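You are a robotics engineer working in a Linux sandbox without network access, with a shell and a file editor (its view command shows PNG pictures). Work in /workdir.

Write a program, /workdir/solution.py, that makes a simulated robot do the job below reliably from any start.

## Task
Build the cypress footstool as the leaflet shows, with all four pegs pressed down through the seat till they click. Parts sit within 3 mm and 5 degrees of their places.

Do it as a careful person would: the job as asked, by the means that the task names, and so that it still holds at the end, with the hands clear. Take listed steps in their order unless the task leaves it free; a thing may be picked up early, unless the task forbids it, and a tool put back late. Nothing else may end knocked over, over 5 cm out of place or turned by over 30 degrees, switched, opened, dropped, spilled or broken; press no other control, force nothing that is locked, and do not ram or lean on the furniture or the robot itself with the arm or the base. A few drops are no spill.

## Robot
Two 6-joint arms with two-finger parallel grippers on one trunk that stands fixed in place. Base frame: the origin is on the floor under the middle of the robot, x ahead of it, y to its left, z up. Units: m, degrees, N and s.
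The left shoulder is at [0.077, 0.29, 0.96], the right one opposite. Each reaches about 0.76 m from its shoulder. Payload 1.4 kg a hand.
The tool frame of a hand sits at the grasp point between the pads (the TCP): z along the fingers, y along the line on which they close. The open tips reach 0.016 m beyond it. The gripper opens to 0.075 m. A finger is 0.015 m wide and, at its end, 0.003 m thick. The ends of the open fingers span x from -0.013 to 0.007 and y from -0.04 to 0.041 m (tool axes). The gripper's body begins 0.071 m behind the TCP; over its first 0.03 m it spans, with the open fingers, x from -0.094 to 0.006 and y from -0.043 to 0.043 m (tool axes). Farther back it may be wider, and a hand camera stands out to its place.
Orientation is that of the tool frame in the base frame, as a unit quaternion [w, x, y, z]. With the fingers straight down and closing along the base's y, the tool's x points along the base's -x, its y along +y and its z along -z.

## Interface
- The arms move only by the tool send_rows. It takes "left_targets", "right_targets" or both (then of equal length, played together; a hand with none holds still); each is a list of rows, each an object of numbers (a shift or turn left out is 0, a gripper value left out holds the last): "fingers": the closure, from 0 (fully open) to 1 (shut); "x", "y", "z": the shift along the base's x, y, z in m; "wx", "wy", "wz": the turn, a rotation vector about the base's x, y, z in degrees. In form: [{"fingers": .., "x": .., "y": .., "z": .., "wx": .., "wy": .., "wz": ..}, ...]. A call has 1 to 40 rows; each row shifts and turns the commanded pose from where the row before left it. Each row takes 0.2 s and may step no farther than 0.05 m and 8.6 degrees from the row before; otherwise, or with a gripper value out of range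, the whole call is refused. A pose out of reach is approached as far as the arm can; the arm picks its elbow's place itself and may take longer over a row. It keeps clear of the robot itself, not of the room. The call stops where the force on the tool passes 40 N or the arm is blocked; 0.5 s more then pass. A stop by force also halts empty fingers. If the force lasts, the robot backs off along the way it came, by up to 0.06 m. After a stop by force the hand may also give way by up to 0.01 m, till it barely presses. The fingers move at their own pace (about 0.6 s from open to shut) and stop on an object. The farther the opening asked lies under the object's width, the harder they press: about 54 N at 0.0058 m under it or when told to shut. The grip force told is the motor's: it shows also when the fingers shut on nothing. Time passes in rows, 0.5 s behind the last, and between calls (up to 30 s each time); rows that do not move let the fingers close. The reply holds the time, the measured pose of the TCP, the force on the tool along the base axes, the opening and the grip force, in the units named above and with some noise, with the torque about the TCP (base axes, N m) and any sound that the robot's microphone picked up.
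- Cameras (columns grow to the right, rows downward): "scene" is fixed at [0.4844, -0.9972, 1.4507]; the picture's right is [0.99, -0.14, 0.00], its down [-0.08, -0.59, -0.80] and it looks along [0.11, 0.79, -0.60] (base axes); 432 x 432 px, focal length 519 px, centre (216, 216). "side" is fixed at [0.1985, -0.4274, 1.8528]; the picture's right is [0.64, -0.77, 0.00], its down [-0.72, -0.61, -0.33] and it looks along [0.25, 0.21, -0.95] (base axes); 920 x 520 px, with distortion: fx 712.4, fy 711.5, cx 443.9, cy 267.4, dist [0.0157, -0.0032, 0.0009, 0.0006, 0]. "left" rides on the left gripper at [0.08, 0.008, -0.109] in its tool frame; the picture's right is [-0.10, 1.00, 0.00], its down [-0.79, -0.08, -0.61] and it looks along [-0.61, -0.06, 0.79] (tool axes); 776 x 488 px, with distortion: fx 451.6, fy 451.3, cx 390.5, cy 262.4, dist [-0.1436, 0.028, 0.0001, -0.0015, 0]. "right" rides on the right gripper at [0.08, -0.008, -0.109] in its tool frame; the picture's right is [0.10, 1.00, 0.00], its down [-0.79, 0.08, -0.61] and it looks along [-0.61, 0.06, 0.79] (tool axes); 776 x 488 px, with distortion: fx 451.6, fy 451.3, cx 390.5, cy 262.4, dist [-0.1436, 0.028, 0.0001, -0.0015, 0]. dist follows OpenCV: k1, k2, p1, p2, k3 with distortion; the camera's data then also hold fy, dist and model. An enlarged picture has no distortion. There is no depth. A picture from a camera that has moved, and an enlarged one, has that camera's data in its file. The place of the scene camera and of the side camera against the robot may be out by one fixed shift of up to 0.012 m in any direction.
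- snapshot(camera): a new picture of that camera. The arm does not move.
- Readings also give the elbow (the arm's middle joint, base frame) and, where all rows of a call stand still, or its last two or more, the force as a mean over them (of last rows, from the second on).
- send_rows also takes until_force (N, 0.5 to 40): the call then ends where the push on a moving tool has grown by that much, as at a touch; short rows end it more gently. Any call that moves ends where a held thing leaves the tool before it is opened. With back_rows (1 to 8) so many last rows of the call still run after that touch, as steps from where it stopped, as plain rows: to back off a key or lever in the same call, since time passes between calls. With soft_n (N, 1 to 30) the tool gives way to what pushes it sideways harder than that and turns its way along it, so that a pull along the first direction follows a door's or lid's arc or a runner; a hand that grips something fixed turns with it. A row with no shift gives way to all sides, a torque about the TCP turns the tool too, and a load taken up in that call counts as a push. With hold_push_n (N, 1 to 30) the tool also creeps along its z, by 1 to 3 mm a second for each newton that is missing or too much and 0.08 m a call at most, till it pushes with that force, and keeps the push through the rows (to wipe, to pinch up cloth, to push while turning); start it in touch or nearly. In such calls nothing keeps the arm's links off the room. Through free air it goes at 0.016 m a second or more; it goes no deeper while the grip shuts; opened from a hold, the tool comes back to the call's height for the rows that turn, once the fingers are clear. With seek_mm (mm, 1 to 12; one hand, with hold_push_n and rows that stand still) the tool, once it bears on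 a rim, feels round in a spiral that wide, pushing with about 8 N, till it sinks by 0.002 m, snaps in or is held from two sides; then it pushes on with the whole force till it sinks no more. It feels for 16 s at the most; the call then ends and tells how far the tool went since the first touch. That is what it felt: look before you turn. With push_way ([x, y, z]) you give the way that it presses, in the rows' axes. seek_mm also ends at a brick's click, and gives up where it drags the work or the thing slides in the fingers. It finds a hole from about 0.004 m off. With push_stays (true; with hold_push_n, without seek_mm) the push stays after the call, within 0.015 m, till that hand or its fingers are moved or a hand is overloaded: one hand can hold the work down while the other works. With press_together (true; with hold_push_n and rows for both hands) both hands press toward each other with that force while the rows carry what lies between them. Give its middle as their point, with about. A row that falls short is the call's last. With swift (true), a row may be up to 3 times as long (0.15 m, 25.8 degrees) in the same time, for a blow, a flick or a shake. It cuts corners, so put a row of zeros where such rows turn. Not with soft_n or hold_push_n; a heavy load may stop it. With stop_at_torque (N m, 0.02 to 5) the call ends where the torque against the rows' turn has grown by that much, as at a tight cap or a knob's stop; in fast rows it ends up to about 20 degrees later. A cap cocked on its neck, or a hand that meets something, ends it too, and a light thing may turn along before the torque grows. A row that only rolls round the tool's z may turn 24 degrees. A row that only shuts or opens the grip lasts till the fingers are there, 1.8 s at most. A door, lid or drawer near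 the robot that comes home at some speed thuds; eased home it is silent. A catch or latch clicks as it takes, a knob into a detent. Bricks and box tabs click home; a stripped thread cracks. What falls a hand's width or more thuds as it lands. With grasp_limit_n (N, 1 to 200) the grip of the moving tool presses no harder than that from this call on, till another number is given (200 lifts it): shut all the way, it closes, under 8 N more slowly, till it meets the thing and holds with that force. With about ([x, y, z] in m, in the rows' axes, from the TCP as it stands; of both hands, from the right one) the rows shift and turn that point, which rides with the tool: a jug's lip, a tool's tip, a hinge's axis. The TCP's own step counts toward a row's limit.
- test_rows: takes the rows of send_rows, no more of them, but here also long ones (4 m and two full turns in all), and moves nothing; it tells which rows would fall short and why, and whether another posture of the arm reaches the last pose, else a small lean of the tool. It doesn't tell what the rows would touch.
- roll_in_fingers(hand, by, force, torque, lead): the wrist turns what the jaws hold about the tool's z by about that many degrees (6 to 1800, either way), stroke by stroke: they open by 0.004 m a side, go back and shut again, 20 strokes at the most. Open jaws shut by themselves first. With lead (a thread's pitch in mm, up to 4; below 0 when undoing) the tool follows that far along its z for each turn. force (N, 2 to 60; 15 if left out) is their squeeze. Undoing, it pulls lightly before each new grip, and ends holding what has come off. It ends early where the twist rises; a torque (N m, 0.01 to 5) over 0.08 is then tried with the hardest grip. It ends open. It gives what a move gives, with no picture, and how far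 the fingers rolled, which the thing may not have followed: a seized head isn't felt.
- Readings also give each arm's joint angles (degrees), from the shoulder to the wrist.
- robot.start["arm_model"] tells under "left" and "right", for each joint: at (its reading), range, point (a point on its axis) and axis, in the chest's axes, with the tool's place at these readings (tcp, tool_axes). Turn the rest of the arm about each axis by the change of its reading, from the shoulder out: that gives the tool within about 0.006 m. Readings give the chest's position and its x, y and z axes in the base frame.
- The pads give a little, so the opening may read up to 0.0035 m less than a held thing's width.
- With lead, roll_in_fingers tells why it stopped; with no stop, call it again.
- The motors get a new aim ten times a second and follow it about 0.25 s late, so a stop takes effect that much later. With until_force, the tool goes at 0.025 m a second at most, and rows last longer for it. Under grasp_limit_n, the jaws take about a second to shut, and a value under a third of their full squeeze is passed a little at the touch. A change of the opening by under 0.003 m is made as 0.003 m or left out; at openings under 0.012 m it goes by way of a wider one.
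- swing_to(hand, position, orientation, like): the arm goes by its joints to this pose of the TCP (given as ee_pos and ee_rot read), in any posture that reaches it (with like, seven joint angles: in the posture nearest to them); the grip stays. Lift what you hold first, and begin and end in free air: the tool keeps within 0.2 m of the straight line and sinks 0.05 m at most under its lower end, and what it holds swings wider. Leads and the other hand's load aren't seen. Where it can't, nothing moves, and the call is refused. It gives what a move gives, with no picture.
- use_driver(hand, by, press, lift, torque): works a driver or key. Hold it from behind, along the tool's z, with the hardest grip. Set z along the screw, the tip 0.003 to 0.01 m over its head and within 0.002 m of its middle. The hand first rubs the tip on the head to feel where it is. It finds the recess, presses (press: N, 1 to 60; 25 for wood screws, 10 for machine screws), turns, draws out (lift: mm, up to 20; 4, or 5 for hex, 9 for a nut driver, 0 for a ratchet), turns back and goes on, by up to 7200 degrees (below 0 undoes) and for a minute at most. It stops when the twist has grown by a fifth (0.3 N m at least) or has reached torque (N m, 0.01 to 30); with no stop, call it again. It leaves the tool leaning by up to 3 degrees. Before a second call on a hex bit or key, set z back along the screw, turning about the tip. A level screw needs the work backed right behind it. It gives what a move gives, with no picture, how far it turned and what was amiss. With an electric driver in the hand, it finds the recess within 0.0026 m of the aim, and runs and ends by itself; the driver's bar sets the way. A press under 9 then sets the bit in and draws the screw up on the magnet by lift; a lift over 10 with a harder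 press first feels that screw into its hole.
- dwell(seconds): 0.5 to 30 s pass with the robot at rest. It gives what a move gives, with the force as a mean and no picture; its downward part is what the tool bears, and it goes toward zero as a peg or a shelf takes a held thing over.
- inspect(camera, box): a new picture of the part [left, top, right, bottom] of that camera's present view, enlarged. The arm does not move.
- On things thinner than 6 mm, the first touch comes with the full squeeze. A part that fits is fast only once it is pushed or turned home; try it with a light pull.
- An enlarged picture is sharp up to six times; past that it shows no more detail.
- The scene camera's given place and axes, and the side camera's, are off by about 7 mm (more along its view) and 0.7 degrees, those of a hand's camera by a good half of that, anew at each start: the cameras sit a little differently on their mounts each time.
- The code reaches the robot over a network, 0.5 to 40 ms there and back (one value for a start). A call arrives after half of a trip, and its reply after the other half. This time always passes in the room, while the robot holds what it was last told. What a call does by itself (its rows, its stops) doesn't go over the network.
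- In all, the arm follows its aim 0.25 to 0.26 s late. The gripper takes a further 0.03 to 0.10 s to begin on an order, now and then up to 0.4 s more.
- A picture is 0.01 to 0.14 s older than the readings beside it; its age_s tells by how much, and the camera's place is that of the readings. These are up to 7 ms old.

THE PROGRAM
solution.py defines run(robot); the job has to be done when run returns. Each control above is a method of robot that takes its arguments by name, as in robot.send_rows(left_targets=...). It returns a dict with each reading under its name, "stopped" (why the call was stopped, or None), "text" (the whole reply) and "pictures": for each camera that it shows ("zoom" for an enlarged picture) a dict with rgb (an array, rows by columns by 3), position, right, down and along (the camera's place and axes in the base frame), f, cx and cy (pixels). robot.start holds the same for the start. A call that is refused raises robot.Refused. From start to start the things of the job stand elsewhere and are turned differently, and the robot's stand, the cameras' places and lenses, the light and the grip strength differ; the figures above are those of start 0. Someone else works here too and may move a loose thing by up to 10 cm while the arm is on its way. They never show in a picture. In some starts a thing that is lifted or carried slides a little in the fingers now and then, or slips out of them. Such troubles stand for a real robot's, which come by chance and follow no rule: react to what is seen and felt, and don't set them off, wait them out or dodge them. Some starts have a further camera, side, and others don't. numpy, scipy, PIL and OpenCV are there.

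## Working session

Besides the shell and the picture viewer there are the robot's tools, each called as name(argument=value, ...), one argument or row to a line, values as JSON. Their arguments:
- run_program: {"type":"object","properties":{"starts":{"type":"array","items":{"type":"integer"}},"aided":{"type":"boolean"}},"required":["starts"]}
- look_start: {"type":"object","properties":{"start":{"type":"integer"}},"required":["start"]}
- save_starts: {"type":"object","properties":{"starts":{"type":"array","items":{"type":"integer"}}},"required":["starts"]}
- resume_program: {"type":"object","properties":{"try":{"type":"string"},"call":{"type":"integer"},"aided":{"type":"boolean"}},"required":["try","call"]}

Start 0 reads:
clock: 0.0
left_ee_pos: [0.3058, 0.1344, 1.0184]
left_ee_rot: [0.0, 0.0, 1.0, -0.002]
left_contact_force: [0.2, 0.3, -1.0]
left_torque: [0.0, -0.01, -0.02]
left_width: 0.075
left_finger_force: 0.0
left_joint angles: [29.7, 14.2, 0.0, 79.8, 85.8, 89.8, 29.6]
left_elbow: [0.1341, 0.2579, 1.216]
right_ee_pos: [0.2478, -0.4714, 1.0165]
right_ee_rot: [-0.001, 0.001, 1.0, -0.005]
right_contact_force: [-0.1, 0.2, 0.8]
right_torque: [-0.02, -0.02, 0.0]
right_width: 0.075
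right_finger_force: 0.1
right_joint angles: [-36.2, 3.7, 0.0, 92.4, 83.6, 90.5, -36.1]
right_elbow: [0.0901, -0.322, 1.2229]
chest position: [0.0, -0.0, 0.9599]
chest axes: [[1.0, 0.0004, 0.0], [-0.0004, 1.0, 0.0], [0.0, 0.0, 1.0]]
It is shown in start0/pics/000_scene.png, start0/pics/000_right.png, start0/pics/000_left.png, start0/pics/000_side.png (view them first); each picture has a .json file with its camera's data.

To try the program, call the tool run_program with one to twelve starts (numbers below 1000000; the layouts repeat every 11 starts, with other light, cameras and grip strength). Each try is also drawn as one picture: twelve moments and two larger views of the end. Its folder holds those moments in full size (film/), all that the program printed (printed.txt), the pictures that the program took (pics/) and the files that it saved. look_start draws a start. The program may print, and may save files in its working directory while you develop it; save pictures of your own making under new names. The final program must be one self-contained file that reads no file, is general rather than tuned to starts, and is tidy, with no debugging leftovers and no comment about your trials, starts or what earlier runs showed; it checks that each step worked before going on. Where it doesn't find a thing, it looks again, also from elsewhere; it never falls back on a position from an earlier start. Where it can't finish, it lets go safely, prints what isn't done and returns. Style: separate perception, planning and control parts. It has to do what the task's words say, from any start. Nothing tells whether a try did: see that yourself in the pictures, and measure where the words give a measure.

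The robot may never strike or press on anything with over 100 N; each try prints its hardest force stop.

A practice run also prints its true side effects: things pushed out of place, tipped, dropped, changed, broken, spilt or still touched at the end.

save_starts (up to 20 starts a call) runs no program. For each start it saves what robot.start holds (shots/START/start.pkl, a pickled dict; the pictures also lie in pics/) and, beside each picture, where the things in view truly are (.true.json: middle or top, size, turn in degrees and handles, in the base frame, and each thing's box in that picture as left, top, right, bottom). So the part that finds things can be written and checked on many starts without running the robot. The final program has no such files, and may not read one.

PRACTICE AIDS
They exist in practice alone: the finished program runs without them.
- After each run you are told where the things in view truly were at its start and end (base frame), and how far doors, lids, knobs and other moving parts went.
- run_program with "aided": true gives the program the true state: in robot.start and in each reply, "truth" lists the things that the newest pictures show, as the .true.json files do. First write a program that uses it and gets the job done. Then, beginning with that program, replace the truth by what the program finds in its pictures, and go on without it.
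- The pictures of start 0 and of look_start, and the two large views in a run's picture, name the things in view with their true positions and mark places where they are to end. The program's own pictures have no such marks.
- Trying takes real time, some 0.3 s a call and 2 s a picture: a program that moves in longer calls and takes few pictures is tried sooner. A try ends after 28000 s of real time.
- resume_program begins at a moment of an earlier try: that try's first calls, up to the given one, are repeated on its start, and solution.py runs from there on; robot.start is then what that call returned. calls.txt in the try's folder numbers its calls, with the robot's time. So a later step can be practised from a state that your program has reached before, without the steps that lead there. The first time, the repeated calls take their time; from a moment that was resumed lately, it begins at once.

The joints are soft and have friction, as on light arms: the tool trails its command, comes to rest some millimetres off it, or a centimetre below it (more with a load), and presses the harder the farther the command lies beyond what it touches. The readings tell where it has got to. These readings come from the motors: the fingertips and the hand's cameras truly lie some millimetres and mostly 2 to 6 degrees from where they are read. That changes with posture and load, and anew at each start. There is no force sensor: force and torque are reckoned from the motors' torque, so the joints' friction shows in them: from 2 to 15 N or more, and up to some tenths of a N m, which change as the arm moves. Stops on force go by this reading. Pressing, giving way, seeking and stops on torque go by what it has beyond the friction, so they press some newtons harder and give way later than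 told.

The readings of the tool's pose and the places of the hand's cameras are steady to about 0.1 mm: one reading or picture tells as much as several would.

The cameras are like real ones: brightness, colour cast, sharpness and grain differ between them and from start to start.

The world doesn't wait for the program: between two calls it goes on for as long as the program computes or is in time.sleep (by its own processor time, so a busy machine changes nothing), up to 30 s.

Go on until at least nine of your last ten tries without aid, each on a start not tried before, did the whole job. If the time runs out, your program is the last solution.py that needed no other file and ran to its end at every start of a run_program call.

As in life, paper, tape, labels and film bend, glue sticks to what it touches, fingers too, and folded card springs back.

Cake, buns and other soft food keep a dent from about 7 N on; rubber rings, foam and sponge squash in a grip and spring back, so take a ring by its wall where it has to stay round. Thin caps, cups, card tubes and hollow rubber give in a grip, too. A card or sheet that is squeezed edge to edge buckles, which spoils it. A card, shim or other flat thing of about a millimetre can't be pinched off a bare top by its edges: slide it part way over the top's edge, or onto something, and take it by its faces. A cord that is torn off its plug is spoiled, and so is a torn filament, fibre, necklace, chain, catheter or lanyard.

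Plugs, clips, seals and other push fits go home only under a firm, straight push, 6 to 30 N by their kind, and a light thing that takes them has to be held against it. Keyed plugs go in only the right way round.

```bash
cd /workdir; ls -laR . | head -50; for f in start0/pics/*.json; do echo $f; cat $f; echo; done; nproc; free -g; python3 -V
```

```text
.:
total 16
drwxr-xr-x  4 agent agent 4096 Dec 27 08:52 .
drwxr-xr-x 22 root  root  4096 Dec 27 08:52 ..
drwxr-xr-x  2 agent agent 4096 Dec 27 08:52 pics
drwxr-xr-x  3 agent agent 4096 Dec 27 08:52 start0

./pics:
total 8
drwxr-xr-x 2 agent agent 4096 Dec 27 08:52 .
drwxr-xr-x 4 agent agent 4096 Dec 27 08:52 ..

./start0:
total 12
drwxr-xr-x 3 agent agent 4096 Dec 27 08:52 .
drwxr-xr-x 4 agent agent 4096 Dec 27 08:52 ..
drwxr-xr-x 2 agent agent 4096 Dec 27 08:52 pics

./start0/pics:
total 2024
drwxr-xr-x 2 agent agent   4096 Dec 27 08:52 .
drwxr-xr-x 3 agent agent   4096 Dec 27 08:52 ..
-rw-r--r-- 1 agent agent    277 Jan  1  1970 000_left.json
-rw-r--r-- 1 agent agent 549849 Jan  1  1970 000_left.png
-rw-r--r-- 1 agent agent    277 Jan  1  1970 000_right.json
-rw-r--r-- 1 agent agent 407804 Jan  1  1970 000_right.png
-rw-r--r-- 1 agent agent    199 Jan  1  1970 000_scene.json
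-rw-r--r-- 1 agent agent 317646 Jan  1  1970 000_scene.png
-rw-r--r-- 1 agent agent    276 Jan  1  1970 000_side.json
-rw-r--r-- 1 agent agent 764244 Jan  1  1970 000_side.png
start0/pics/000_left.json
{"position": [0.2252, 0.1428, 1.1267], "right": [0.0979, 0.9952, -0.0028], "down": [0.7874, -0.0757, 0.6118], "along": [0.6087, -0.0622, -0.791], "f": 451.6, "cx": 390.5, "cy": 262.4, "fy": 451.3, "dist": [-0.1436, 0.028, 0.0001, -0.0015, 0], "model": "radial", "age_s": 0.114}
start0/pics/000_right.json
{"position": [0.1675, -0.4789, 1.1253], "right": [-0.0952, 0.9954, -0.0088], "down": [0.7889, 0.0808, 0.6092], "along": [0.6071, 0.051, -0.7929], "f": 451.6, "cx": 390.5, "cy": 262.4, "fy": 451.3, "dist": [-0.1436, 0.028, 0.0001, -0.0015, 0], "model": "radial", "age_s": 0.099}
start0/pics/000_scene.json
{"position": [0.4844, -0.9972, 1.4507], "right": [0.9901, -0.1403, 0.0], "down": [-0.0842, -0.5939, -0.8001], "along": [0.1123, 0.7922, -0.5999], "f": 519.3, "cx": 216.0, "cy": 216.0, "age_s": 0.115}
start0/pics/000_side.json
{"position": [0.1985, -0.4274, 1.8528], "right": [0.6422, -0.7665, 0.0], "down": [-0.7249, -0.6074, -0.325], "along": [0.2491, 0.2087, -0.9457], "f": 712.4, "cx": 443.9, "cy": 267.4, "fy": 711.5, "dist": [0.0157, -0.0032, 0.0009, 0.0006, 0], "model": "radial", "age_s": 0.112}
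2
               total        used        free      shared  buff/cache   available
Mem:               3           0           3           0           0           3
Swap:              0           0           0
Python 3.13.15
```

View /workdir/start0/pics/000_scene.png

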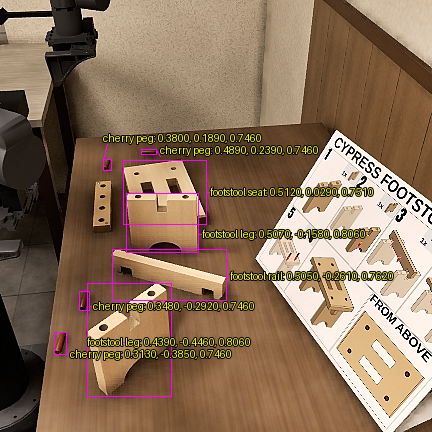

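View /workdir/start0/pics/000_side.png

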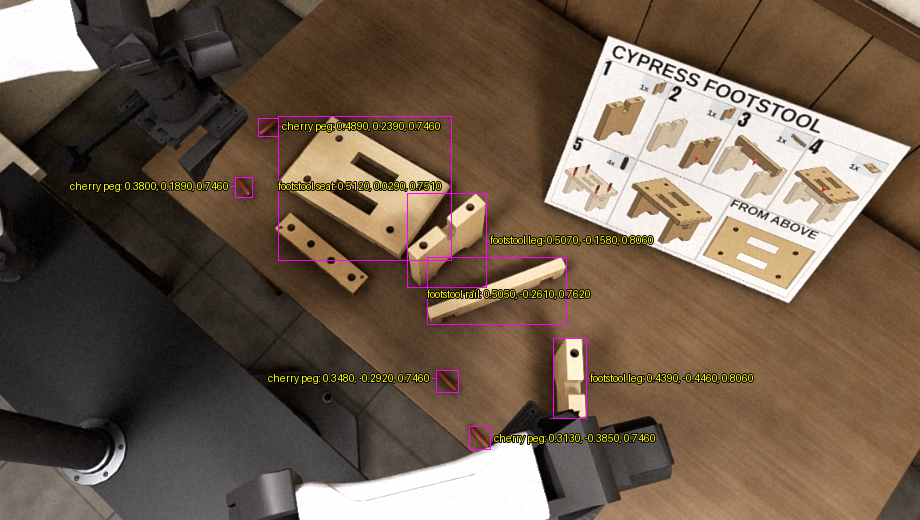

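View /workdir/start0/pics/000_left.png

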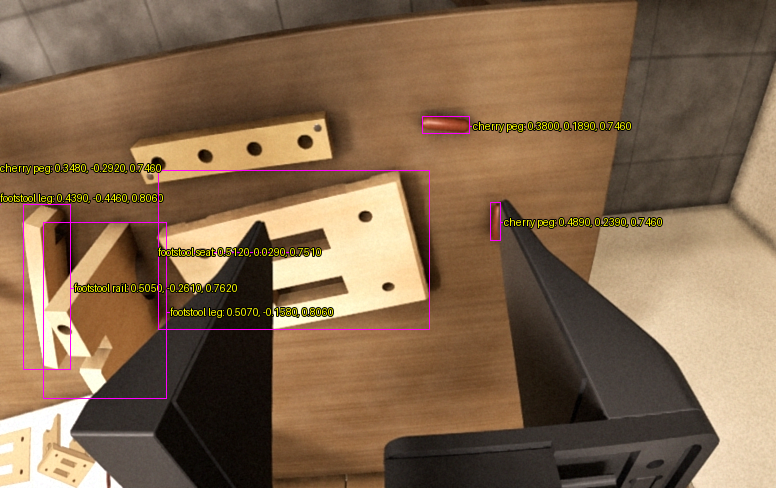

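View /workdir/start0/pics/000_right.png

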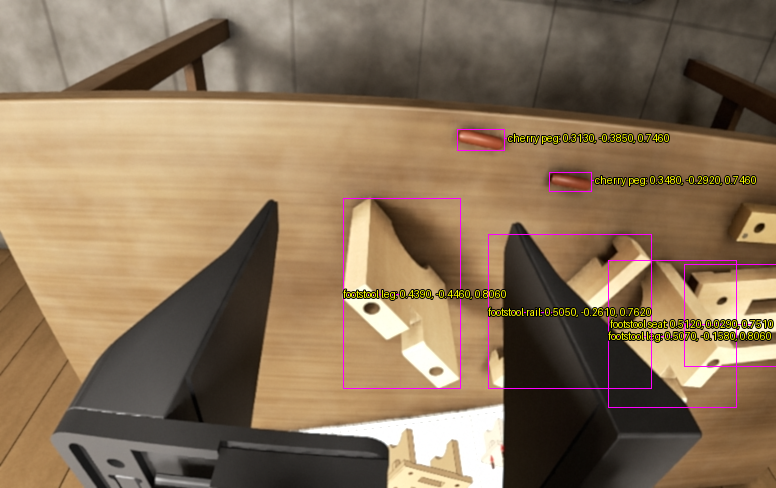

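save_starts(
  starts=[0,1,2,3,4,5,6,7,8,9,10,11,12,13,14,15,16,17,18,19],
)

```text
shots/0: start.pkl, pics/000_scene.true.json, pics/000_right.true.json, pics/000_left.true.json, pics/000_side.true.json
shots/1: start.pkl, pics/000_scene.true.json, pics/000_right.true.json, pics/000_left.true.json, pics/000_side.true.json
shots/2: start.pkl, pics/000_scene.true.json, pics/000_right.true.json, pics/000_left.true.json, pics/000_side.true.json
shots/3: start.pkl, pics/000_scene.true.json, pics/000_right.true.json, pics/000_left.true.json, pics/000_side.true.json
shots/4: start.pkl, pics/000_scene.true.json, pics/000_right.true.json, pics/000_left.true.json, pics/000_side.true.json
shots/5: start.pkl, pics/000_scene.true.json, pics/000_right.true.json, pics/000_left.true.json, pics/000_side.true.json
shots/6: start.pkl, pics/000_scene.true.json, pics/000_right.true.json, pics/000_left.true.json, pics/000_side.true.json
shots/7: start.pkl, pics/000_scene.true.json, pics/000_right.true.json, pics/000_left.true.json, pics/000_side.true.json
shots/8: start.pkl, pics/000_scene.true.json, pics/000_right.true.json, pics/000_left.true.json, pics/000_side.true.json
shots/9: start.pkl, pics/000_scene.true.json, pics/000_right.true.json, pics/000_left.true.json, pics/000_side.true.json
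shots/10: start.pkl, pics/000_scene.true.json, pics/000_right.true.json, pics/000_left.true.json, pics/000_side.true.json
shots/11: start.pkl, pics/000_scene.true.json, pics/000_right.true.json, pics/000_left.true.json, pics/000_side.true.json
shots/12: start.pkl, pics/000_scene.true.json, pics/000_right.true.json, pics/000_left.true.json, pics/000_side.true.json
shots/13: start.pkl, pics/000_scene.true.json, pics/000_right.true.json, pics/000_left.true.json, pics/000_side.true.json
shots/14: start.pkl, pics/000_scene.true.json, pics/000_right.true.json, pics/000_left.true.json, pics/000_side.true.json
shots/15: start.pkl, pics/000_scene.true.json, pics/000_right.true.json, pics/000_left.true.json, pics/000_side.true.json
shots/16: start.pkl, pics/000_scene.true.json, pics/000_right.true.json, pics/000_left.true.json, pics/000_side.true.json
shots/17: start.pkl, pics/000_scene.true.json, pics/000_right.true.json, pics/000_left.true.json, pics/000_side.true.json
shots/18: start.pkl, pics/000_scene.true.json, pics/000_right.true.json, pics/000_left.true.json, pics/000_side.true.json
shots/19: start.pkl, pics/000_scene.true.json, pics/000_right.true.json, pics/000_left.true.json, pics/000_side.true.json
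```

```bash
cd /workdir; ls shots/0 shots/0/pics; cat shots/0/pics/000_side.true.json; echo; python3 -c "
import pickle
s=pickle.load(open('shots/0/start.pkl','rb'))
for k,v in s.items():
    if k=='pictures':
        for c,p in v.items(): print(c,{a:(b.shape if hasattr(b,'shape') and b.ndim>1 else b) for a,b in p.items()})
    else: print(k,repr(v))
"; pip list 2>/dev/null
```

```text
shots/0:
pics
start.pkl

shots/0/pics:
000_left.json
000_left.png
000_left.true.json
000_right.json
000_right.png
000_right.true.json
000_scene.json
000_scene.png
000_scene.true.json
000_side.json
000_side.png
000_side.true.json
{"time_s": 0.0, "things": [{"name": "footstool leg", "centre": [0.507, -0.158, 0.806], "size": [0.022, 0.135, 0.132], "yaw": -99.0, "tilt": 0, "foot_top_z": [0.74, 0.872], "box": [407, 193, 486, 287]}, {"name": "footstool leg", "centre": [0.439, -0.446, 0.806], "size": [0.022, 0.135, 0.132], "yaw": -51.0, "tilt": 0, "foot_top_z": [0.74, 0.872], "box": [553, 338, 586, 418]}, {"name": "footstool rail", "centre": [0.505, -0.261, 0.762], "size": [0.228, 0.018, 0.045], "yaw": -29.0, "tilt": 0, "foot_top_z": [0.74, 0.785], "box": [427, 257, 566, 324]}, {"name": "footstool seat", "centre": [0.512, 0.029, 0.751], "size": [0.25, 0.15, 0.022], "yaw": 97.0, "tilt": 0, "foot_top_z": [0.74, 0.762], "box": [278, 116, 451, 260]}, {"name": "cherry peg", "centre": [0.489, 0.239, 0.746], "size": [0.012, 0.012, 0.04], "yaw": -110.0, "tilt": 90, "foot_top_z": [0.74, 0.752], "box": [258, 118, 278, 136]}, {"name": "cherry peg", "centre": [0.348, -0.292, 0.746], "size": [0.012, 0.012, 0.04], "yaw": 176.0, "tilt": 90, "foot_top_z": [0.74, 0.752], "box": [436, 370, 458, 392]}, {"name": "cherry peg", "centre": [0.38, 0.189, 0.746], "size": [0.012, 0.012, 0.04], "yaw": -16.0, "tilt": 90, "foot_top_z":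 [0.74, 0.752], "box": [235, 177, 252, 197]}, {"name": "cherry peg", "centre": [0.313, -0.385, 0.746], "size": [0.012, 0.012, 0.04], "yaw": -15.0, "tilt": 90, "foot_top_z": [0.74, 0.752], "box": [469, 426, 490, 449]}]}
stopped None
text 'clock: 0.0\nleft_ee_pos: [0.3058, 0.1344, 1.0184]\nleft_ee_rot: [0.0, 0.0, 1.0, -0.002]\nleft_contact_force: [0.2, 0.3, -1.0]\nleft_torque: [0.0, -0.01, -0.02]\nleft_width: 0.075\nleft_finger_force: 0.0\nleft_joint angles: [29.7, 14.2, 0.0, 79.8, 85.8, 89.8, 29.6]\nleft_elbow: [0.1341, 0.2579, 1.216]\nright_ee_pos: [0.2478, -0.4714, 1.0165]\nright_ee_rot: [-0.001, 0.001, 1.0, -0.005]\nright_contact_force: [-0.1, 0.2, 0.8]\nright_torque: [-0.02, -0.02, 0.0]\nright_width: 0.075\nright_finger_force: 0.1\nright_joint angles: [-36.2, 3.7, 0.0, 92.4, 83.6, 90.5, -36.1]\nright_elbow: [0.0901, -0.322, 1.2229]\nchest position: [0.0, -0.0, 0.9599]\nchest axes: [[1.0, 0.0004, 0.0], [-0.0004, 1.0, 0.0], [0.0, 0.0, 1.0]]'
clock 0.0
left_ee_pos [0.3058, 0.1344, 1.0184]
left_ee_rot [0.0, 0.0, 1.0, -0.002]
left_contact_force [0.2, 0.3, -1.0]
left_torque [0.0, -0.01, -0.02]
left_width 0.075
left_finger_force 0.0
left_joint angles [29.7, 14.2, 0.0, 79.8, 85.8, 89.8, 29.6]
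left_elbow [0.1341, 0.2579, 1.216]
right_ee_pos [0.2478, -0.4714, 1.0165]
right_ee_rot [-0.001, 0.001, 1.0, -0.005]
right_contact_force [-0.1, 0.2, 0.8]
right_torque [-0.02, -0.02, 0.0]
right_width 0.075
right_finger_force 0.1
right_joint angles [-36.2, 3.7, 0.0, 92.4, 83.6, 90.5, -36.1]
right_elbow [0.0901, -0.322, 1.2229]
chest position [0.0, -0.0, 0.9599]
chest axes [[1.0, 0.0004, 0.0], [-0.0004, 1.0, 0.0], [0.0, 0.0, 1.0]]
scene {'position': array([ 0.4844, -0.9972,  1.4507]), 'right': array([ 0.9901, -0.1403,  0.    ]), 'down': array([-0.0842, -0.5939, -0.8001]), 'along': array([ 0.1123,  0.7922, -0.5999]), 'f': 519.3, 'cx': 216.0, 'cy': 216.0, 'age_s': 0.115, 'rgb': (432, 432, 3)}
right {'position': array([ 0.1675, -0.4789,  1.1253]), 'right': array([-0.0952,  0.9954, -0.0088]), 'down': array([0.7889, 0.0808, 0.6092]), 'along': array([ 0.6071,  0.051 , -0.7929]), 'f': 451.6, 'cx': 390.5, 'cy': 262.4, 'fy': 451.3, 'dist': array([-1.436e-01,  2.800e-02,  1.000e-04, -1.500e-03,  0.000e+00]), 'model': 'radial', 'age_s': 0.099, 'rgb': (488, 776, 3)}
left {'position': array([0.2252, 0.1428, 1.1267]), 'right': array([ 0.0979,  0.9952, -0.0028]), 'down': array([ 0.7874, -0.0757,  0.6118]), 'along': array([ 0.6087, -0.0622, -0.791 ]), 'f': 451.6, 'cx': 390.5, 'cy': 262.4, 'fy': 451.3, 'dist': array([-1.436e-01,  2.800e-02,  1.000e-04, -1.500e-03,  0.000e+00]), 'model': 'radial', 'age_s': 0.114, 'rgb': (488, 776, 3)}
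side {'position': array([ 0.1985, -0.4274,  1.8528]), 'right': array([ 0.6422, -0.7665,  0.    ]), 'down': array([-0.7249, -0.6074, -0.325 ]), 'along': array([ 0.2491,  0.2087, -0.9457]), 'f': 712.4, 'cx': 443.9, 'cy': 267.4, 'fy': 711.5, 'dist': array([ 0.0157, -0.0032,  0.0009,  0.0006,  0.    ]), 'model': 'radial', 'age_s': 0.112, 'rgb': (520, 920, 3)}
arm_model {'left': {'at': [29.67, 14.21, 0.0, 79.83, 85.84, 89.83, 29.62], 'range': [[-148.0, 173.0], [-88.0, 118.0], [0.0, 0.0], [2.0, 175.0], [-88.0, 88.0], [2.0, 178.0], [-118.0, 118.0]], 'point': [[0.06, 0.3, -0.0409], [0.0774, 0.2901, 0.0], [0.0774, 0.2901, 0.0], [0.1337, 0.258, 0.2559], [0.3497, 0.1349, 0.2985], [0.3842, 0.1153, 0.2246], [0.3499, 0.1347, 0.1892]], 'axis': [[0.0, 0.0, -1.0], [0.495, 0.8689, 0.0], [0.0, 0.0, 0.0], [0.495, 0.8689, 0.0], [0.495, 0.8689, 0.0], [0.8689, -0.495, 0.0022], [-0.0004, 0.0037, 1.0]], 'slides': [False, False, False, False, False, False, False], 'tcp': [0.3059, 0.1343, 0.0582], 'tool_axes': [[-1.0, 0.0008, -0.0004], [0.0008, 1.0, -0.0037], [0.0004, -0.0037, -1.0]]}, 'right': {'at': [-36.22, 3.74, 0.0, 92.43, 83.57, 90.51, -36.06], 'range': [[-148.0, 173.0], [-88.0, 118.0], [0.0, 0.0], [2.0, 175.0], [-88.0, 88.0], [2.0, 178.0], [-118.0, 118.0]], 'point': [[0.06, -0.3, -0.0409], [0.0762, -0.3118, 0.0], [0.0762, -0.3118, 0.0], [0.0901, -0.322, 0.2634], [0.2918, -0.4697, 0.2967], [0.3239, -0.4933, 0.2229], [0.292, -0.4703, 0.1874]], 'axis': [[0.0, 0.0, 1.0], [0.5909, 0.8068, 0.0], [0.0, 0.0, 0.0], [0.5909, 0.8068, 0.0], [0.5909, 0.8068, 0.0], [-0.8068, 0.5908, -0.0045], [-0.0017, -0.0099, -1.0]], 'slides': [False, False, False, False, False, False, False], 'tcp': [0.2478, -0.4715, 0.0565], 'tool_axes': [[-1.0, 0.0029, 0.0016], [0.0028, 0.9999, -0.0099], [-0.0017, -0.0099, -1.0]]}}
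```

```bash
cd /workdir; python3 -c "
import pickle,json,glob,numpy as np
for i in range(20):
    s=pickle.load(open(f'shots/{i}/start.pkl','rb'))
    print(i, list(s['pictures']), s['left_ee_pos'], s['right_ee_pos'], s['chest position'], s['chest axes'][0])
    for c in ['scene','side']:
        if c in s['pictures']:
            p=s['pictures'][c]; print('   ',c,p['position'],p['along'],p['f'],p['rgb'].shape)
    seen={}
    for f in glob.glob(f'shots/{i}/pics/*.true.json'):
        for t in json.load(open(f))['things']:
            seen[(t['name'],tuple(t['centre']))]=t
    for k in sorted(seen):
        t=seen[k]; print('      ',t['name'],t['centre'],t['size'],t['yaw'],t['tilt'],t['foot_top_z'], {a:b for a,b in t.items() if a not in ('name','centre','size','yaw','tilt','foot_top_z','box')} or '')
"; python3 -c "import cv2,scipy,numpy,PIL;print(cv2.__version__,scipy.__version__,numpy.__version__,PIL.__version__)"; python3 -c "import mujoco" ; python3 -c "import matplotlib"; python3 -c "import torch"; which gcc g++
```

```text
0 ['scene', 'right', 'left', 'side'] [0.3058, 0.1344, 1.0184] [0.2478, -0.4714, 1.0165] [0.0, -0.0, 0.9599] [1.0, 0.0004, 0.0]
    scene [ 0.4844 -0.9972  1.4507] [ 0.1123  0.7922 -0.5999] 519.3 (432, 432, 3)
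    side [ 0.1985 -0.4274  1.8528] [ 0.2491  0.2087 -0.9457] 712.4 (520, 920, 3)
       cherry peg [0.313, -0.385, 0.746] [0.012, 0.012, 0.04] -15.0 90 [0.74, 0.752] 
       cherry peg [0.348, -0.292, 0.746] [0.012, 0.012, 0.04] 176.0 90 [0.74, 0.752] 
       cherry peg [0.38, 0.189, 0.746] [0.012, 0.012, 0.04] -16.0 90 [0.74, 0.752] 
       cherry peg [0.489, 0.239, 0.746] [0.012, 0.012, 0.04] -110.0 90 [0.74, 0.752] 
       footstool leg [0.439, -0.446, 0.806] [0.022, 0.135, 0.132] -51.0 0 [0.74, 0.872] 
       footstool leg [0.507, -0.158, 0.806] [0.022, 0.135, 0.132] -99.0 0 [0.74, 0.872] 
       footstool rail [0.505, -0.261, 0.762] [0.228, 0.018, 0.045] -29.0 0 [0.74, 0.785] 
       footstool seat [0.512, 0.029, 0.751] [0.25, 0.15, 0.022] 97.0 0 [0.74, 0.762] 
1 ['scene', 'right', 'left', 'side'] [0.2974, 0.1513, 1.0182] [0.259, -0.0882, 1.0181] [-0.0001, -0.0001, 0.96] [1.0, 0.0004, 0.0]
    scene [ 0.1123 -0.9804  1.7033] [ 0.3116  0.7221 -0.6176] 593.5 (432, 432, 3)
    side [0.601  0.2959 1.7828] [-0.1177 -0.3193 -0.9403] 603.1 (520, 920, 3)
       cherry peg [0.315, 0.118, 0.746] [0.012, 0.012, 0.04] -3.0 90 [0.74, 0.752] 
       cherry peg [0.343, -0.011, 0.746] [0.012, 0.012, 0.04] 114.0 90 [0.74, 0.752] 
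       cherry peg [0.403, -0.021, 0.746] [0.012, 0.012, 0.04] -53.0 90 [0.74, 0.752] 
       cherry peg [0.411, 0.032, 0.746] [0.012, 0.012, 0.04] 50.0 90 [0.74, 0.752] 
       footstool leg [0.406, -0.234, 0.806] [0.022, 0.135, 0.132] -65.0 0 [0.74, 0.872] 
       footstool leg [0.555, 0.005, 0.806] [0.022, 0.135, 0.132] -65.0 0 [0.74, 0.872] 
       footstool rail [0.429, -0.13, 0.762] [0.228, 0.018, 0.045] -15.0 0 [0.74, 0.785] 
       footstool seat [0.592, 0.203, 0.751] [0.25, 0.15, 0.022] -142.0 0 [0.74, 0.762] 
2 ['scene', 'right', 'left', 'side'] [0.2617, 0.4567, 1.0151] [0.2964, -0.154, 1.0182] [0.0002, -0.0001, 0.9602] [1.0, 0.0004, 0.0]
    scene [ 0.4026 -0.6863  1.4999] [ 0.1522  0.722  -0.675 ] 423.4 (432, 432, 3)
    side [0.1825 0.1251 1.8455] [ 0.3181 -0.0214 -0.9478] 708.6 (520, 920, 3)
       cherry peg [0.394, -0.002, 0.746] [0.012, 0.012, 0.04] -38.0 90 [0.74, 0.752] 
       cherry peg [0.396, -0.159, 0.746] [0.012, 0.012, 0.04] -46.0 90 [0.74, 0.752] 
       cherry peg [0.453, -0.008, 0.746] [0.012, 0.012, 0.04] -53.0 90 [0.74, 0.752] 
       cherry peg [0.538, 0.145, 0.746] [0.012, 0.012, 0.04] 24.0 90 [0.74, 0.752] 
       footstool leg [0.504, -0.146, 0.806] [0.022, 0.135, 0.132] -62.0 0 [0.74, 0.872] 
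       footstool leg [0.593, 0.04, 0.806] [0.022, 0.135, 0.132] -109.0 0 [0.74, 0.872] 
       footstool rail [0.586, -0.267, 0.762] [0.228, 0.018, 0.045] -155.0 0 [0.74, 0.785] 
       footstool seat [0.556, 0.342, 0.751] [0.25, 0.15, 0.022] -45.0 0 [0.74, 0.762] 
3 ['scene', 'right', 'left', 'side'] [0.2535, 0.1039, 1.018] [0.3025, -0.1405, 1.0185] [-0.0001, 0.0, 0.96] [1.0, 0.0004, 0.0]
    scene [ 0.1329 -1.0247  1.612 ] [ 0.313   0.7494 -0.5834] 593.5 (432, 432, 3)
    side [0.6926 0.1944 1.8075] [-0.157  -0.2593 -0.953 ] 684.2 (520, 920, 3)
       cherry peg [0.327, 0.204, 0.746] [0.012, 0.012, 0.04] -13.0 90 [0.74, 0.752] 
       cherry peg [0.36, -0.098, 0.746] [0.012, 0.012, 0.04] -13.0 90 [0.74, 0.752] 
       cherry peg [0.387, 0.012, 0.746] [0.012, 0.012, 0.04] -161.0 90 [0.74, 0.752] 
       cherry peg [0.464, 0.042, 0.746] [0.012, 0.012, 0.04] -87.0 90 [0.74, 0.752] 
       footstool leg [0.398, -0.339, 0.806] [0.022, 0.135, 0.132] -77.0 0 [0.74, 0.872] 
       footstool leg [0.561, -0.024, 0.806] [0.022, 0.135, 0.132] -87.0 0 [0.74, 0.872] 
       footstool rail [0.583, -0.178, 0.762] [0.228, 0.018, 0.045] -25.0 0 [0.74, 0.785] 
       footstool seat [0.493, 0.227, 0.751] [0.25, 0.15, 0.022] 109.0 0 [0.74, 0.762] 
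4 ['scene', 'right', 'left', 'side'] [0.3002, 0.1461, 1.0182] [0.2573, -0.462, 1.0172] [0.0002, 0.0001, 0.96] [1.0, 0.0, 0.0]
    scene [ 0.7224 -0.6915  1.5741] [-0.2342  0.5996 -0.7653] 475.4 (432, 432, 3)
    side [ 0.3341 -0.1919  1.8313] [ 0.1538  0.1071 -0.9823] 712.4 (520, 920, 3)
       cherry peg [0.477, -0.048, 0.746] [0.012, 0.012, 0.04] -76.0 90 [0.74, 0.752] 
       cherry peg [0.478, 0.221, 0.746] [0.012, 0.012, 0.04] 13.0 90 [0.74, 0.752] 
       cherry peg [0.524, 0.11, 0.746] [0.012, 0.012, 0.04] 15.0 90 [0.74, 0.752] 
       cherry peg [0.655, -0.193, 0.746] [0.012, 0.012, 0.04] 56.0 90 [0.74, 0.752] 
       footstool leg [0.461, -0.398, 0.806] [0.022, 0.135, 0.132] -93.0 0 [0.74, 0.872] 
       footstool leg [0.609, -0.03, 0.806] [0.022, 0.135, 0.132] -61.0 0 [0.74, 0.872] 
       footstool rail [0.486, -0.144, 0.762] [0.228, 0.018, 0.045] -160.0 0 [0.74, 0.785] 
       footstool seat [0.693, 0.189, 0.751] [0.25, 0.15, 0.022] -112.0 0 [0.74, 0.762] 
5 ['scene', 'right', 'left', 'side'] [0.2873, 0.1693, 1.0184] [0.2637, -0.0696, 1.0182] [0.0001, 0.0001, 0.9601] [1.0, 0.0, 0.0]
    scene [0.1425 0.7168 1.4964] [ 0.2754 -0.6907 -0.6687] 520.3 (432, 432, 3)
    side [0.3147 0.1514 1.8438] [ 0.1814 -0.121  -0.9759] 543.1 (520, 920, 3)
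       cherry peg [0.357, 0.032, 0.746] [0.012, 0.012, 0.04] 174.0 90 [0.74, 0.752] 
       cherry peg [0.382, 0.084, 0.746] [0.012, 0.012, 0.04] -62.0 90 [0.74, 0.752] 
       cherry peg [0.413, 0.304, 0.746] [0.012, 0.012, 0.04] 171.0 90 [0.74, 0.752] 
       cherry peg [0.471, 0.086, 0.746] [0.012, 0.012, 0.04] -57.0 90 [0.74, 0.752] 
       footstool leg [0.402, -0.251, 0.806] [0.022, 0.135, 0.132] -67.0 0 [0.74, 0.872] 
       footstool leg [0.559, 0.034, 0.806] [0.022, 0.135, 0.132] -87.0 0 [0.74, 0.872] 
       footstool rail [0.606, -0.114, 0.762] [0.228, 0.018, 0.045] 143.0 0 [0.74, 0.785] 
       footstool seat [0.564, 0.271, 0.751] [0.25, 0.15, 0.022] 81.0 0 [0.74, 0.762] 
6 ['scene', 'right', 'left', 'side'] [0.2892, 0.2693, 1.018] [0.3988, -0.2988, 0.8844] [-0.0, 0.0001, 0.96] [1.0, 0.0, 0.0]
    scene [-0.067   1.0678  1.5831] [ 0.428  -0.7001 -0.5716] 593.5 (432, 432, 3)
    side [0.6698 0.3257 1.8177] [-0.2514 -0.2077 -0.9453] 562.5 (520, 920, 3)
       cherry peg [0.356, 0.081, 0.746] [0.012, 0.012, 0.04] 122.0 90 [0.74, 0.752] 
       cherry peg [0.421, 0.375, 0.746] [0.012, 0.012, 0.04] -106.0 90 [0.74, 0.752] 
       cherry peg [0.435, 0.494, 0.746] [0.012, 0.012, 0.04] 144.0 90 [0.74, 0.752] 
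       cherry peg [0.437, 0.272, 0.746] [0.012, 0.012, 0.04] 163.0 90 [0.74, 0.752] 
       footstool leg [0.576, -0.06, 0.806] [0.022, 0.135, 0.132] -80.0 0 [0.74, 0.872] 
       footstool leg [0.576, 0.153, 0.806] [0.022, 0.135, 0.132] -79.0 0 [0.74, 0.872] 
       footstool rail [0.491, -0.221, 0.762] [0.228, 0.018, 0.045] -167.0 0 [0.74, 0.785] 
       footstool seat [0.619, 0.396, 0.751] [0.25, 0.15, 0.022] 137.0 0 [0.74, 0.762] 
7 ['scene', 'right', 'left', 'side'] [0.2603, 0.0841, 1.0179] [0.251, -0.4694, 1.0162] [-0.0001, -0.0001, 0.96] [1.0, 0.0004, 0.0]
    scene [0.2939 0.473  1.6696] [ 0.1823 -0.5251 -0.8313] 459.6 (432, 432, 3)
    side [ 0.061  -0.0914  1.7981] [ 0.3958 -0.0861 -0.9143] 712.4 (520, 920, 3)
       cherry peg [0.315, 0.247, 0.746] [0.012, 0.012, 0.04] -144.0 90 [0.74, 0.752] 
       cherry peg [0.386, 0.105, 0.746] [0.012, 0.012, 0.04] -38.0 90 [0.74, 0.752] 
       cherry peg [0.393, -0.02, 0.746] [0.012, 0.012, 0.04] 146.0 90 [0.74, 0.752] 
       cherry peg [0.509, -0.079, 0.746] [0.012, 0.012, 0.04] 160.0 90 [0.74, 0.752] 
       footstool leg [0.469, -0.248, 0.806] [0.022, 0.135, 0.132] -91.0 0 [0.74, 0.872] 
       footstool leg [0.54, 0.049, 0.806] [0.022, 0.135, 0.132] -119.0 0 [0.74, 0.872] 
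       footstool rail [0.505, -0.387, 0.762] [0.228, 0.018, 0.045] -17.0 0 [0.74, 0.785] 
       footstool seat [0.613, 0.226, 0.751] [0.25, 0.15, 0.022] -178.0 0 [0.74, 0.762] 
8 ['scene', 'right', 'left', 'side'] [0.2884, 0.1686, 1.0182] [0.3996, -0.3003, 0.8844] [0.0002, -0.0001, 0.9602] [1.0, 0.0, 0.0]
    scene [0.3402 0.6013 1.5933] [ 0.1189 -0.5679 -0.8145] 467.8 (432, 432, 3)
    side [0.5758 0.0686 1.8018] [-0.0412  0.0104 -0.9991] 448.0 (520, 920, 3)
       cherry peg [0.318, 0.235, 0.746] [0.012, 0.012, 0.04] -35.0 90 [0.74, 0.752] 
       cherry peg [0.35, 0.159, 0.746] [0.012, 0.012, 0.04] -145.0 90 [0.74, 0.752] 
       cherry peg [0.401, 0.047, 0.746] [0.012, 0.012, 0.04] -136.0 90 [0.74, 0.752] 
       cherry peg [0.476, 0.226, 0.746] [0.012, 0.012, 0.04] -14.0 90 [0.74, 0.752] 
       footstool leg [0.496, -0.175, 0.806] [0.022, 0.135, 0.132] -105.0 0 [0.74, 0.872] 
       footstool leg [0.522, 0.123, 0.806] [0.022, 0.135, 0.132] -91.0 0 [0.74, 0.872] 
       footstool rail [0.574, 0.019, 0.762] [0.228, 0.018, 0.045] -168.0 0 [0.74, 0.785] 
       footstool seat [0.663, 0.288, 0.751] [0.25, 0.15, 0.022] -157.0 0 [0.74, 0.762] 
9 ['scene', 'right', 'left', 'side'] [0.3023, 0.1414, 1.0182] [0.2539, -0.1, 1.0182] [0.0001, 0.0001, 0.9599] [1.0, 0.0, 0.0]
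    scene [ 0.2526 -0.6905  1.5227] [ 0.2835  0.6986 -0.6569] 402.8 (432, 432, 3)
    side [ 0.5208 -0.2723  1.8418] [-0.0437  0.2054 -0.9777] 576.8 (520, 920, 3)
       cherry peg [0.323, 0.106, 0.746] [0.012, 0.012, 0.04] -146.0 90 [0.74, 0.752] 
       cherry peg [0.392, -0.056, 0.746] [0.012, 0.012, 0.04] -132.0 90 [0.74, 0.752] 
       cherry peg [0.404, 0.034, 0.746] [0.012, 0.012, 0.04] -62.0 90 [0.74, 0.752] 
       cherry peg [0.425, 0.284, 0.746] [0.012, 0.012, 0.04] -6.0 90 [0.74, 0.752] 
       footstool leg [0.39, -0.169, 0.806] [0.022, 0.135, 0.132] -70.0 0 [0.74, 0.872] 
       footstool leg [0.536, 0.069, 0.806] [0.022, 0.135, 0.132] -85.0 0 [0.74, 0.872] 
       footstool rail [0.562, -0.226, 0.762] [0.228, 0.018, 0.045] -68.0 0 [0.74, 0.785] 
       footstool seat [0.662, 0.282, 0.751] [0.25, 0.15, 0.022] -37.0 0 [0.74, 0.762] 
10 ['scene', 'right', 'left', 'side'] [0.286, 0.1736, 1.018] [0.2681, -0.0538, 1.0184] [-0.0001, -0.0, 0.96] [1.0, 0.0, 0.0]
    scene [ 0.0826 -1.0665  1.6195] [ 0.3426  0.7653 -0.5449] 593.5 (432, 432, 3)
    side [0.4949 0.0356 1.8899] [-0.0705 -0.0191 -0.9973] 677.2 (520, 920, 3)
       cherry peg [0.312, 0.377, 0.746] [0.012, 0.012, 0.04] 170.0 90 [0.74, 0.752] 
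       cherry peg [0.388, 0.178, 0.746] [0.012, 0.012, 0.04] 103.0 90 [0.74, 0.752] 
       cherry peg [0.403, 0.287, 0.746] [0.012, 0.012, 0.04] -136.0 90 [0.74, 0.752] 
       cherry peg [0.406, 0.007, 0.746] [0.012, 0.012, 0.04] 15.0 90 [0.74, 0.752] 
       footstool leg [0.422, -0.211, 0.806] [0.022, 0.135, 0.132] -88.0 0 [0.74, 0.872] 
       footstool leg [0.521, 0.057, 0.806] [0.022, 0.135, 0.132] -98.0 0 [0.74, 0.872] 
       footstool rail [0.588, -0.306, 0.762] [0.228, 0.018, 0.045] 120.0 0 [0.74, 0.785] 
       footstool seat [0.606, 0.213, 0.751] [0.25, 0.15, 0.022] 170.0 0 [0.74, 0.762] 
11 ['scene', 'right', 'left', 'side'] [0.2631, 0.0726, 1.0182] [0.2855, -0.1722, 1.018] [-0.0, 0.0001, 0.96] [1.0, 0.0004, 0.0]
    scene [ 0.3202 -0.8348  1.6421] [ 0.2671  0.6098 -0.7462] 453.8 (432, 432, 3)
    side [ 0.5514 -0.3291  1.9066] [-0.1043  0.0936 -0.9901] 410.6 (520, 920, 3)
       cherry peg [0.313, -0.385, 0.746] [0.012, 0.012, 0.04] -15.0 90 [0.74, 0.752] 
       cherry peg [0.348, -0.292, 0.746] [0.012, 0.012, 0.04] 176.0 90 [0.74, 0.752] 
       cherry peg [0.38, 0.189, 0.746] [0.012, 0.012, 0.04] -16.0 90 [0.74, 0.752] 
       cherry peg [0.489, 0.239, 0.746] [0.012, 0.012, 0.04] -110.0 90 [0.74, 0.752] 
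       footstool leg [0.439, -0.446, 0.806] [0.022, 0.135, 0.132] -51.0 0 [0.74, 0.872] 
       footstool leg [0.507, -0.158, 0.806] [0.022, 0.135, 0.132] -99.0 0 [0.74, 0.872] 
       footstool rail [0.505, -0.261, 0.762] [0.228, 0.018, 0.045] -29.0 0 [0.74, 0.785] 
       footstool seat [0.512, 0.029, 0.751] [0.25, 0.15, 0.022] 97.0 0 [0.74, 0.762] 
12 ['scene', 'right', 'left', 'side'] [0.2945, 0.1572, 1.0183] [0.2926, -0.1622, 1.0181] [0.0, -0.0, 0.9599] [1.0, 0.0004, 0.0]
    scene [ 0.0206 -0.9966  1.6386] [ 0.3278  0.7581 -0.5638] 538.4 (432, 432, 3)
    side [ 0.1671 -0.0067  1.8299] [ 0.2072 -0.0623 -0.9763] 522.6 (520, 920, 3)
       cherry peg [0.315, 0.118, 0.746] [0.012, 0.012, 0.04] -3.0 90 [0.74, 0.752] 
       cherry peg [0.343, -0.011, 0.746] [0.012, 0.012, 0.04] 114.0 90 [0.74, 0.752] 
       cherry peg [0.403, -0.021, 0.746] [0.012, 0.012, 0.04] -53.0 90 [0.74, 0.752] 
       cherry peg [0.411, 0.032, 0.746] [0.012, 0.012, 0.04] 50.0 90 [0.74, 0.752] 
       footstool leg [0.406, -0.234, 0.806] [0.022, 0.135, 0.132] -65.0 0 [0.74, 0.872] 
       footstool leg [0.555, 0.005, 0.806] [0.022, 0.135, 0.132] -65.0 0 [0.74, 0.872] 
       footstool rail [0.429, -0.13, 0.762] [0.228, 0.018, 0.045] -15.0 0 [0.74, 0.785] 
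       footstool seat [0.592, 0.203, 0.751] [0.25, 0.15, 0.022] -142.0 0 [0.74, 0.762] 
13 ['scene', 'right', 'left', 'side'] [0.2562, 0.0965, 1.018] [0.2562, -0.4633, 1.0183] [0.0001, -0.0001, 0.9601] [1.0, 0.0, 0.0]
    scene [0.2256 0.7951 1.4442] [ 0.2171 -0.7247 -0.6539] 442.9 (432, 432, 3)
    side [ 0.2706 -0.3067  1.8404] [ 0.2459  0.2291 -0.9418] 712.4 (520, 920, 3)
       cherry peg [0.394, -0.002, 0.746] [0.012, 0.012, 0.04] -38.0 90 [0.74, 0.752] 
       cherry peg [0.396, -0.159, 0.746] [0.012, 0.012, 0.04] -46.0 90 [0.74, 0.752] 
       cherry peg [0.453, -0.008, 0.746] [0.012, 0.012, 0.04] -53.0 90 [0.74, 0.752] 
       cherry peg [0.538, 0.144, 0.746] [0.012, 0.012, 0.04] 24.0 90 [0.74, 0.752] 
       footstool leg [0.503, -0.146, 0.806] [0.022, 0.135, 0.132] -62.0 0 [0.74, 0.872] 
       footstool leg [0.593, 0.04, 0.806] [0.022, 0.135, 0.132] -109.0 0 [0.74, 0.872] 
       footstool rail [0.586, -0.267, 0.762] [0.228, 0.018, 0.045] -155.0 0 [0.74, 0.785] 
       footstool seat [0.557, 0.342, 0.751] [0.25, 0.15, 0.022] -45.0 0 [0.74, 0.762] 
14 ['scene', 'right', 'left', 'side'] [0.2641, 0.0684, 1.0183] [0.2889, -0.168, 1.018] [-0.0001, -0.0001, 0.96] [1.0, 0.0004, 0.0]
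    scene [-0.1021 -1.3334  1.7715] [ 0.3937  0.7484 -0.5337] 593.5 (432, 432, 3)
    side [ 0.2751 -0.1064  1.8392] [ 0.1807  0.0355 -0.9829] 540.3 (520, 920, 3)
       cherry peg [0.327, 0.204, 0.746] [0.012, 0.012, 0.04] -13.0 90 [0.74, 0.752] 
       cherry peg [0.36, -0.098, 0.746] [0.012, 0.012, 0.04] -13.0 90 [0.74, 0.752] 
       cherry peg [0.387, 0.012, 0.746] [0.012, 0.012, 0.04] -161.0 90 [0.74, 0.752] 
       cherry peg [0.464, 0.042, 0.746] [0.012, 0.012, 0.04] -87.0 90 [0.74, 0.752] 
       footstool leg [0.398, -0.339, 0.806] [0.022, 0.135, 0.132] -77.0 0 [0.74, 0.872] 
       footstool leg [0.561, -0.024, 0.806] [0.022, 0.135, 0.132] -87.0 0 [0.74, 0.872] 
       footstool rail [0.583, -0.178, 0.762] [0.228, 0.018, 0.045] -25.0 0 [0.74, 0.785] 
       footstool seat [0.493, 0.227, 0.751] [0.25, 0.15, 0.022] 109.0 0 [0.74, 0.762] 
15 ['scene', 'right', 'left', 'side'] [0.2615, 0.4584, 1.0164] [0.2578, -0.462, 1.0166] [0.0, -0.0001, 0.9599] [1.0, 0.0004, 0.0]
    scene [ 0.3419 -0.5486  1.7196] [ 0.1865  0.4456 -0.8756] 429.4 (432, 432, 3)
    side [0.4168 0.0706 1.9023] [ 0.0238 -0.1704 -0.9851] 525.4 (520, 920, 3)
       cherry peg [0.477, -0.048, 0.746] [0.012, 0.012, 0.04] -76.0 90 [0.74, 0.752] 
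       cherry peg [0.478, 0.222, 0.746] [0.012, 0.012, 0.04] 13.0 90 [0.74, 0.752] 
       cherry peg [0.524, 0.11, 0.746] [0.012, 0.012, 0.04] 15.0 90 [0.74, 0.752] 
       cherry peg [0.655, -0.192, 0.746] [0.012, 0.012, 0.04] 56.0 90 [0.74, 0.752] 
       footstool leg [0.461, -0.398, 0.806] [0.022, 0.135, 0.132] -93.0 0 [0.74, 0.872] 
       footstool leg [0.609, -0.03, 0.806] [0.022, 0.135, 0.132] -61.0 0 [0.74, 0.872] 
       footstool rail [0.486, -0.144, 0.762] [0.228, 0.018, 0.045] -160.0 0 [0.74, 0.785] 
       footstool seat [0.693, 0.19, 0.751] [0.25, 0.15, 0.022] -112.0 0 [0.74, 0.762] 
16 ['scene', 'right', 'left', 'side'] [0.2407, 0.2926, 0.8083] [0.2614, -0.0782, 1.0182] [0.0001, 0.0001, 0.96] [1.0, 0.0004, 0.0]
    scene [0.1141 0.5513 1.6365] [ 0.3224 -0.5035 -0.8016] 474.2 (432, 432, 3)
    side [2.3570e-01 1.4000e-03 1.8314e+00] [ 0.2253  0.0019 -0.9743] 583.4 (520, 920, 3)
       cherry peg [0.357, 0.032, 0.746] [0.012, 0.012, 0.04] 174.0 90 [0.74, 0.752] 
       cherry peg [0.382, 0.084, 0.746] [0.012, 0.012, 0.04] -62.0 90 [0.74, 0.752] 
       cherry peg [0.413, 0.304, 0.746] [0.012, 0.012, 0.04] 171.0 90 [0.74, 0.752] 
       cherry peg [0.471, 0.086, 0.746] [0.012, 0.012, 0.04] -57.0 90 [0.74, 0.752] 
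       footstool leg [0.402, -0.251, 0.806] [0.022, 0.135, 0.132] -67.0 0 [0.74, 0.872] 
       footstool leg [0.559, 0.034, 0.806] [0.022, 0.135, 0.132] -86.0 0 [0.74, 0.872] 
       footstool rail [0.606, -0.113, 0.762] [0.228, 0.018, 0.045] 143.0 0 [0.74, 0.785] 
       footstool seat [0.564, 0.271, 0.751] [0.25, 0.15, 0.022] 81.0 0 [0.74, 0.762] 
17 ['scene', 'right', 'left', 'side'] [0.2928, 0.2657, 1.0179] [0.3991, -0.3009, 0.8843] [-0.0001, 0.0001, 0.96] [1.0, 0.0, 0.0]
    scene [0.1462 0.8346 1.4117] [ 0.3186 -0.7192 -0.6174] 474.5 (432, 432, 3)
    side [0.5564 0.0358 1.8572] [-0.1569  0.0279 -0.9872] 505.9 (520, 920, 3)
       cherry peg [0.356, 0.081, 0.746] [0.012, 0.012, 0.04] 122.0 90 [0.74, 0.752] 
       cherry peg [0.421, 0.375, 0.746] [0.012, 0.012, 0.04] -106.0 90 [0.74, 0.752] 
       cherry peg [0.435, 0.494, 0.746] [0.012, 0.012, 0.04] 144.0 90 [0.74, 0.752] 
       cherry peg [0.437, 0.272, 0.746] [0.012, 0.012, 0.04] 163.0 90 [0.74, 0.752] 
       footstool leg [0.576, -0.06, 0.806] [0.022, 0.135, 0.132] -80.0 0 [0.74, 0.872] 
       footstool leg [0.576, 0.153, 0.806] [0.022, 0.135, 0.132] -79.0 0 [0.74, 0.872] 
       footstool rail [0.491, -0.221, 0.762] [0.228, 0.018, 0.045] -167.0 0 [0.74, 0.785] 
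       footstool seat [0.619, 0.396, 0.751] [0.25, 0.15, 0.022] 137.0 0 [0.74, 0.762] 
18 ['scene', 'right', 'left', 'side'] [0.2631, 0.073, 1.018] [0.2905, -0.1647, 1.0182] [0.0001, 0.0002, 0.96] [1.0, 0.0004, 0.0]
    scene [0.5727 0.5228 1.6146] [-0.1062 -0.5852 -0.8039] 450.8 (432, 432, 3)
    side [ 0.0963 -0.105   1.7968] [ 0.4115  0.0122 -0.9113] 712.4 (520, 920, 3)
       cherry peg [0.315, 0.247, 0.746] [0.012, 0.012, 0.04] -144.0 90 [0.74, 0.752] 
       cherry peg [0.386, 0.105, 0.746] [0.012, 0.012, 0.04] -38.0 90 [0.74, 0.752] 
       cherry peg [0.393, -0.02, 0.746] [0.012, 0.012, 0.04] 146.0 90 [0.74, 0.752] 
       cherry peg [0.509, -0.079, 0.746] [0.012, 0.012, 0.04] 160.0 90 [0.74, 0.752] 
       footstool leg [0.469, -0.248, 0.806] [0.022, 0.135, 0.132] -91.0 0 [0.74, 0.872] 
       footstool leg [0.54, 0.049, 0.806] [0.022, 0.135, 0.132] -119.0 0 [0.74, 0.872] 
       footstool rail [0.505, -0.387, 0.762] [0.228, 0.018, 0.045] -17.0 0 [0.74, 0.785] 
       footstool seat [0.613, 0.226, 0.751] [0.25, 0.15, 0.022] -178.0 0 [0.74, 0.762] 
19 ['scene', 'right', 'left', 'side'] [0.303, 0.2538, 1.018] [0.2654, -0.0632, 1.0182] [0.0, -0.0001, 0.96] [1.0, 0.0, 0.0]
    scene [0.2064 0.7547 1.4284] [ 0.2623 -0.7312 -0.6297] 481.6 (432, 432, 3)
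    side [0.2065 0.061  1.7806] [ 0.2592 -0.0309 -0.9653] 607.6 (520, 920, 3)
       cherry peg [0.318, 0.235, 0.746] [0.012, 0.012, 0.04] -35.0 90 [0.74, 0.752] 
       cherry peg [0.35, 0.159, 0.746] [0.012, 0.012, 0.04] -145.0 90 [0.74, 0.752] 
       cherry peg [0.401, 0.047, 0.746] [0.012, 0.012, 0.04] -136.0 90 [0.74, 0.752] 
       cherry peg [0.476, 0.226, 0.746] [0.012, 0.012, 0.04] -14.0 90 [0.74, 0.752] 
       footstool leg [0.496, -0.175, 0.806] [0.022, 0.135, 0.132] -105.0 0 [0.74, 0.872] 
       footstool leg [0.522, 0.123, 0.806] [0.022, 0.135, 0.132] -91.0 0 [0.74, 0.872] 
       footstool rail [0.574, 0.019, 0.762] [0.228, 0.018, 0.045] -168.0 0 [0.74, 0.785] 
       footstool seat [0.663, 0.288, 0.751] [0.25, 0.15, 0.022] -157.0 0 [0.74, 0.762] 
4.12.0 1.16.1 2.3.5 12.3.0Traceback (most recent call last):
  File "<string>", line 1, in <module>
    import matplotlib
ModuleNotFoundError: No module named 'matplotlib'
Traceback (most recent call last):
  File "<string>", line 1, in <module>
    import torch
ModuleNotFoundError: No module named 'torch'
which: no gcc in (/usr/local/sbin:/usr/local/bin:/usr/sbin:/usr/bin:/sbin:/bin)
which: no g++ in (/usr/local/sbin:/usr/local/bin:/usr/sbin:/usr/bin:/sbin:/bin)
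```

```bash
cd /workdir; mkdir -p dev view; python3 -c "
import cv2,numpy as np
ims=[cv2.imread(f'shots/{i}/pics/000_side.png') for i in range(1,7)]
m=np.vstack([np.hstack(ims[i:i+2]) for i in range(0,6,2)])
cv2.imwrite('view/m1.png',m)
ims=[cv2.imread(f'shots/{i}/pics/000_scene.png') for i in range(0,12)]
m=np.vstack([np.hstack(ims[i:i+4]) for i in range(0,12,4)])
cv2.imwrite('view/m2.png',m)
"
```

```text
(no output)
```

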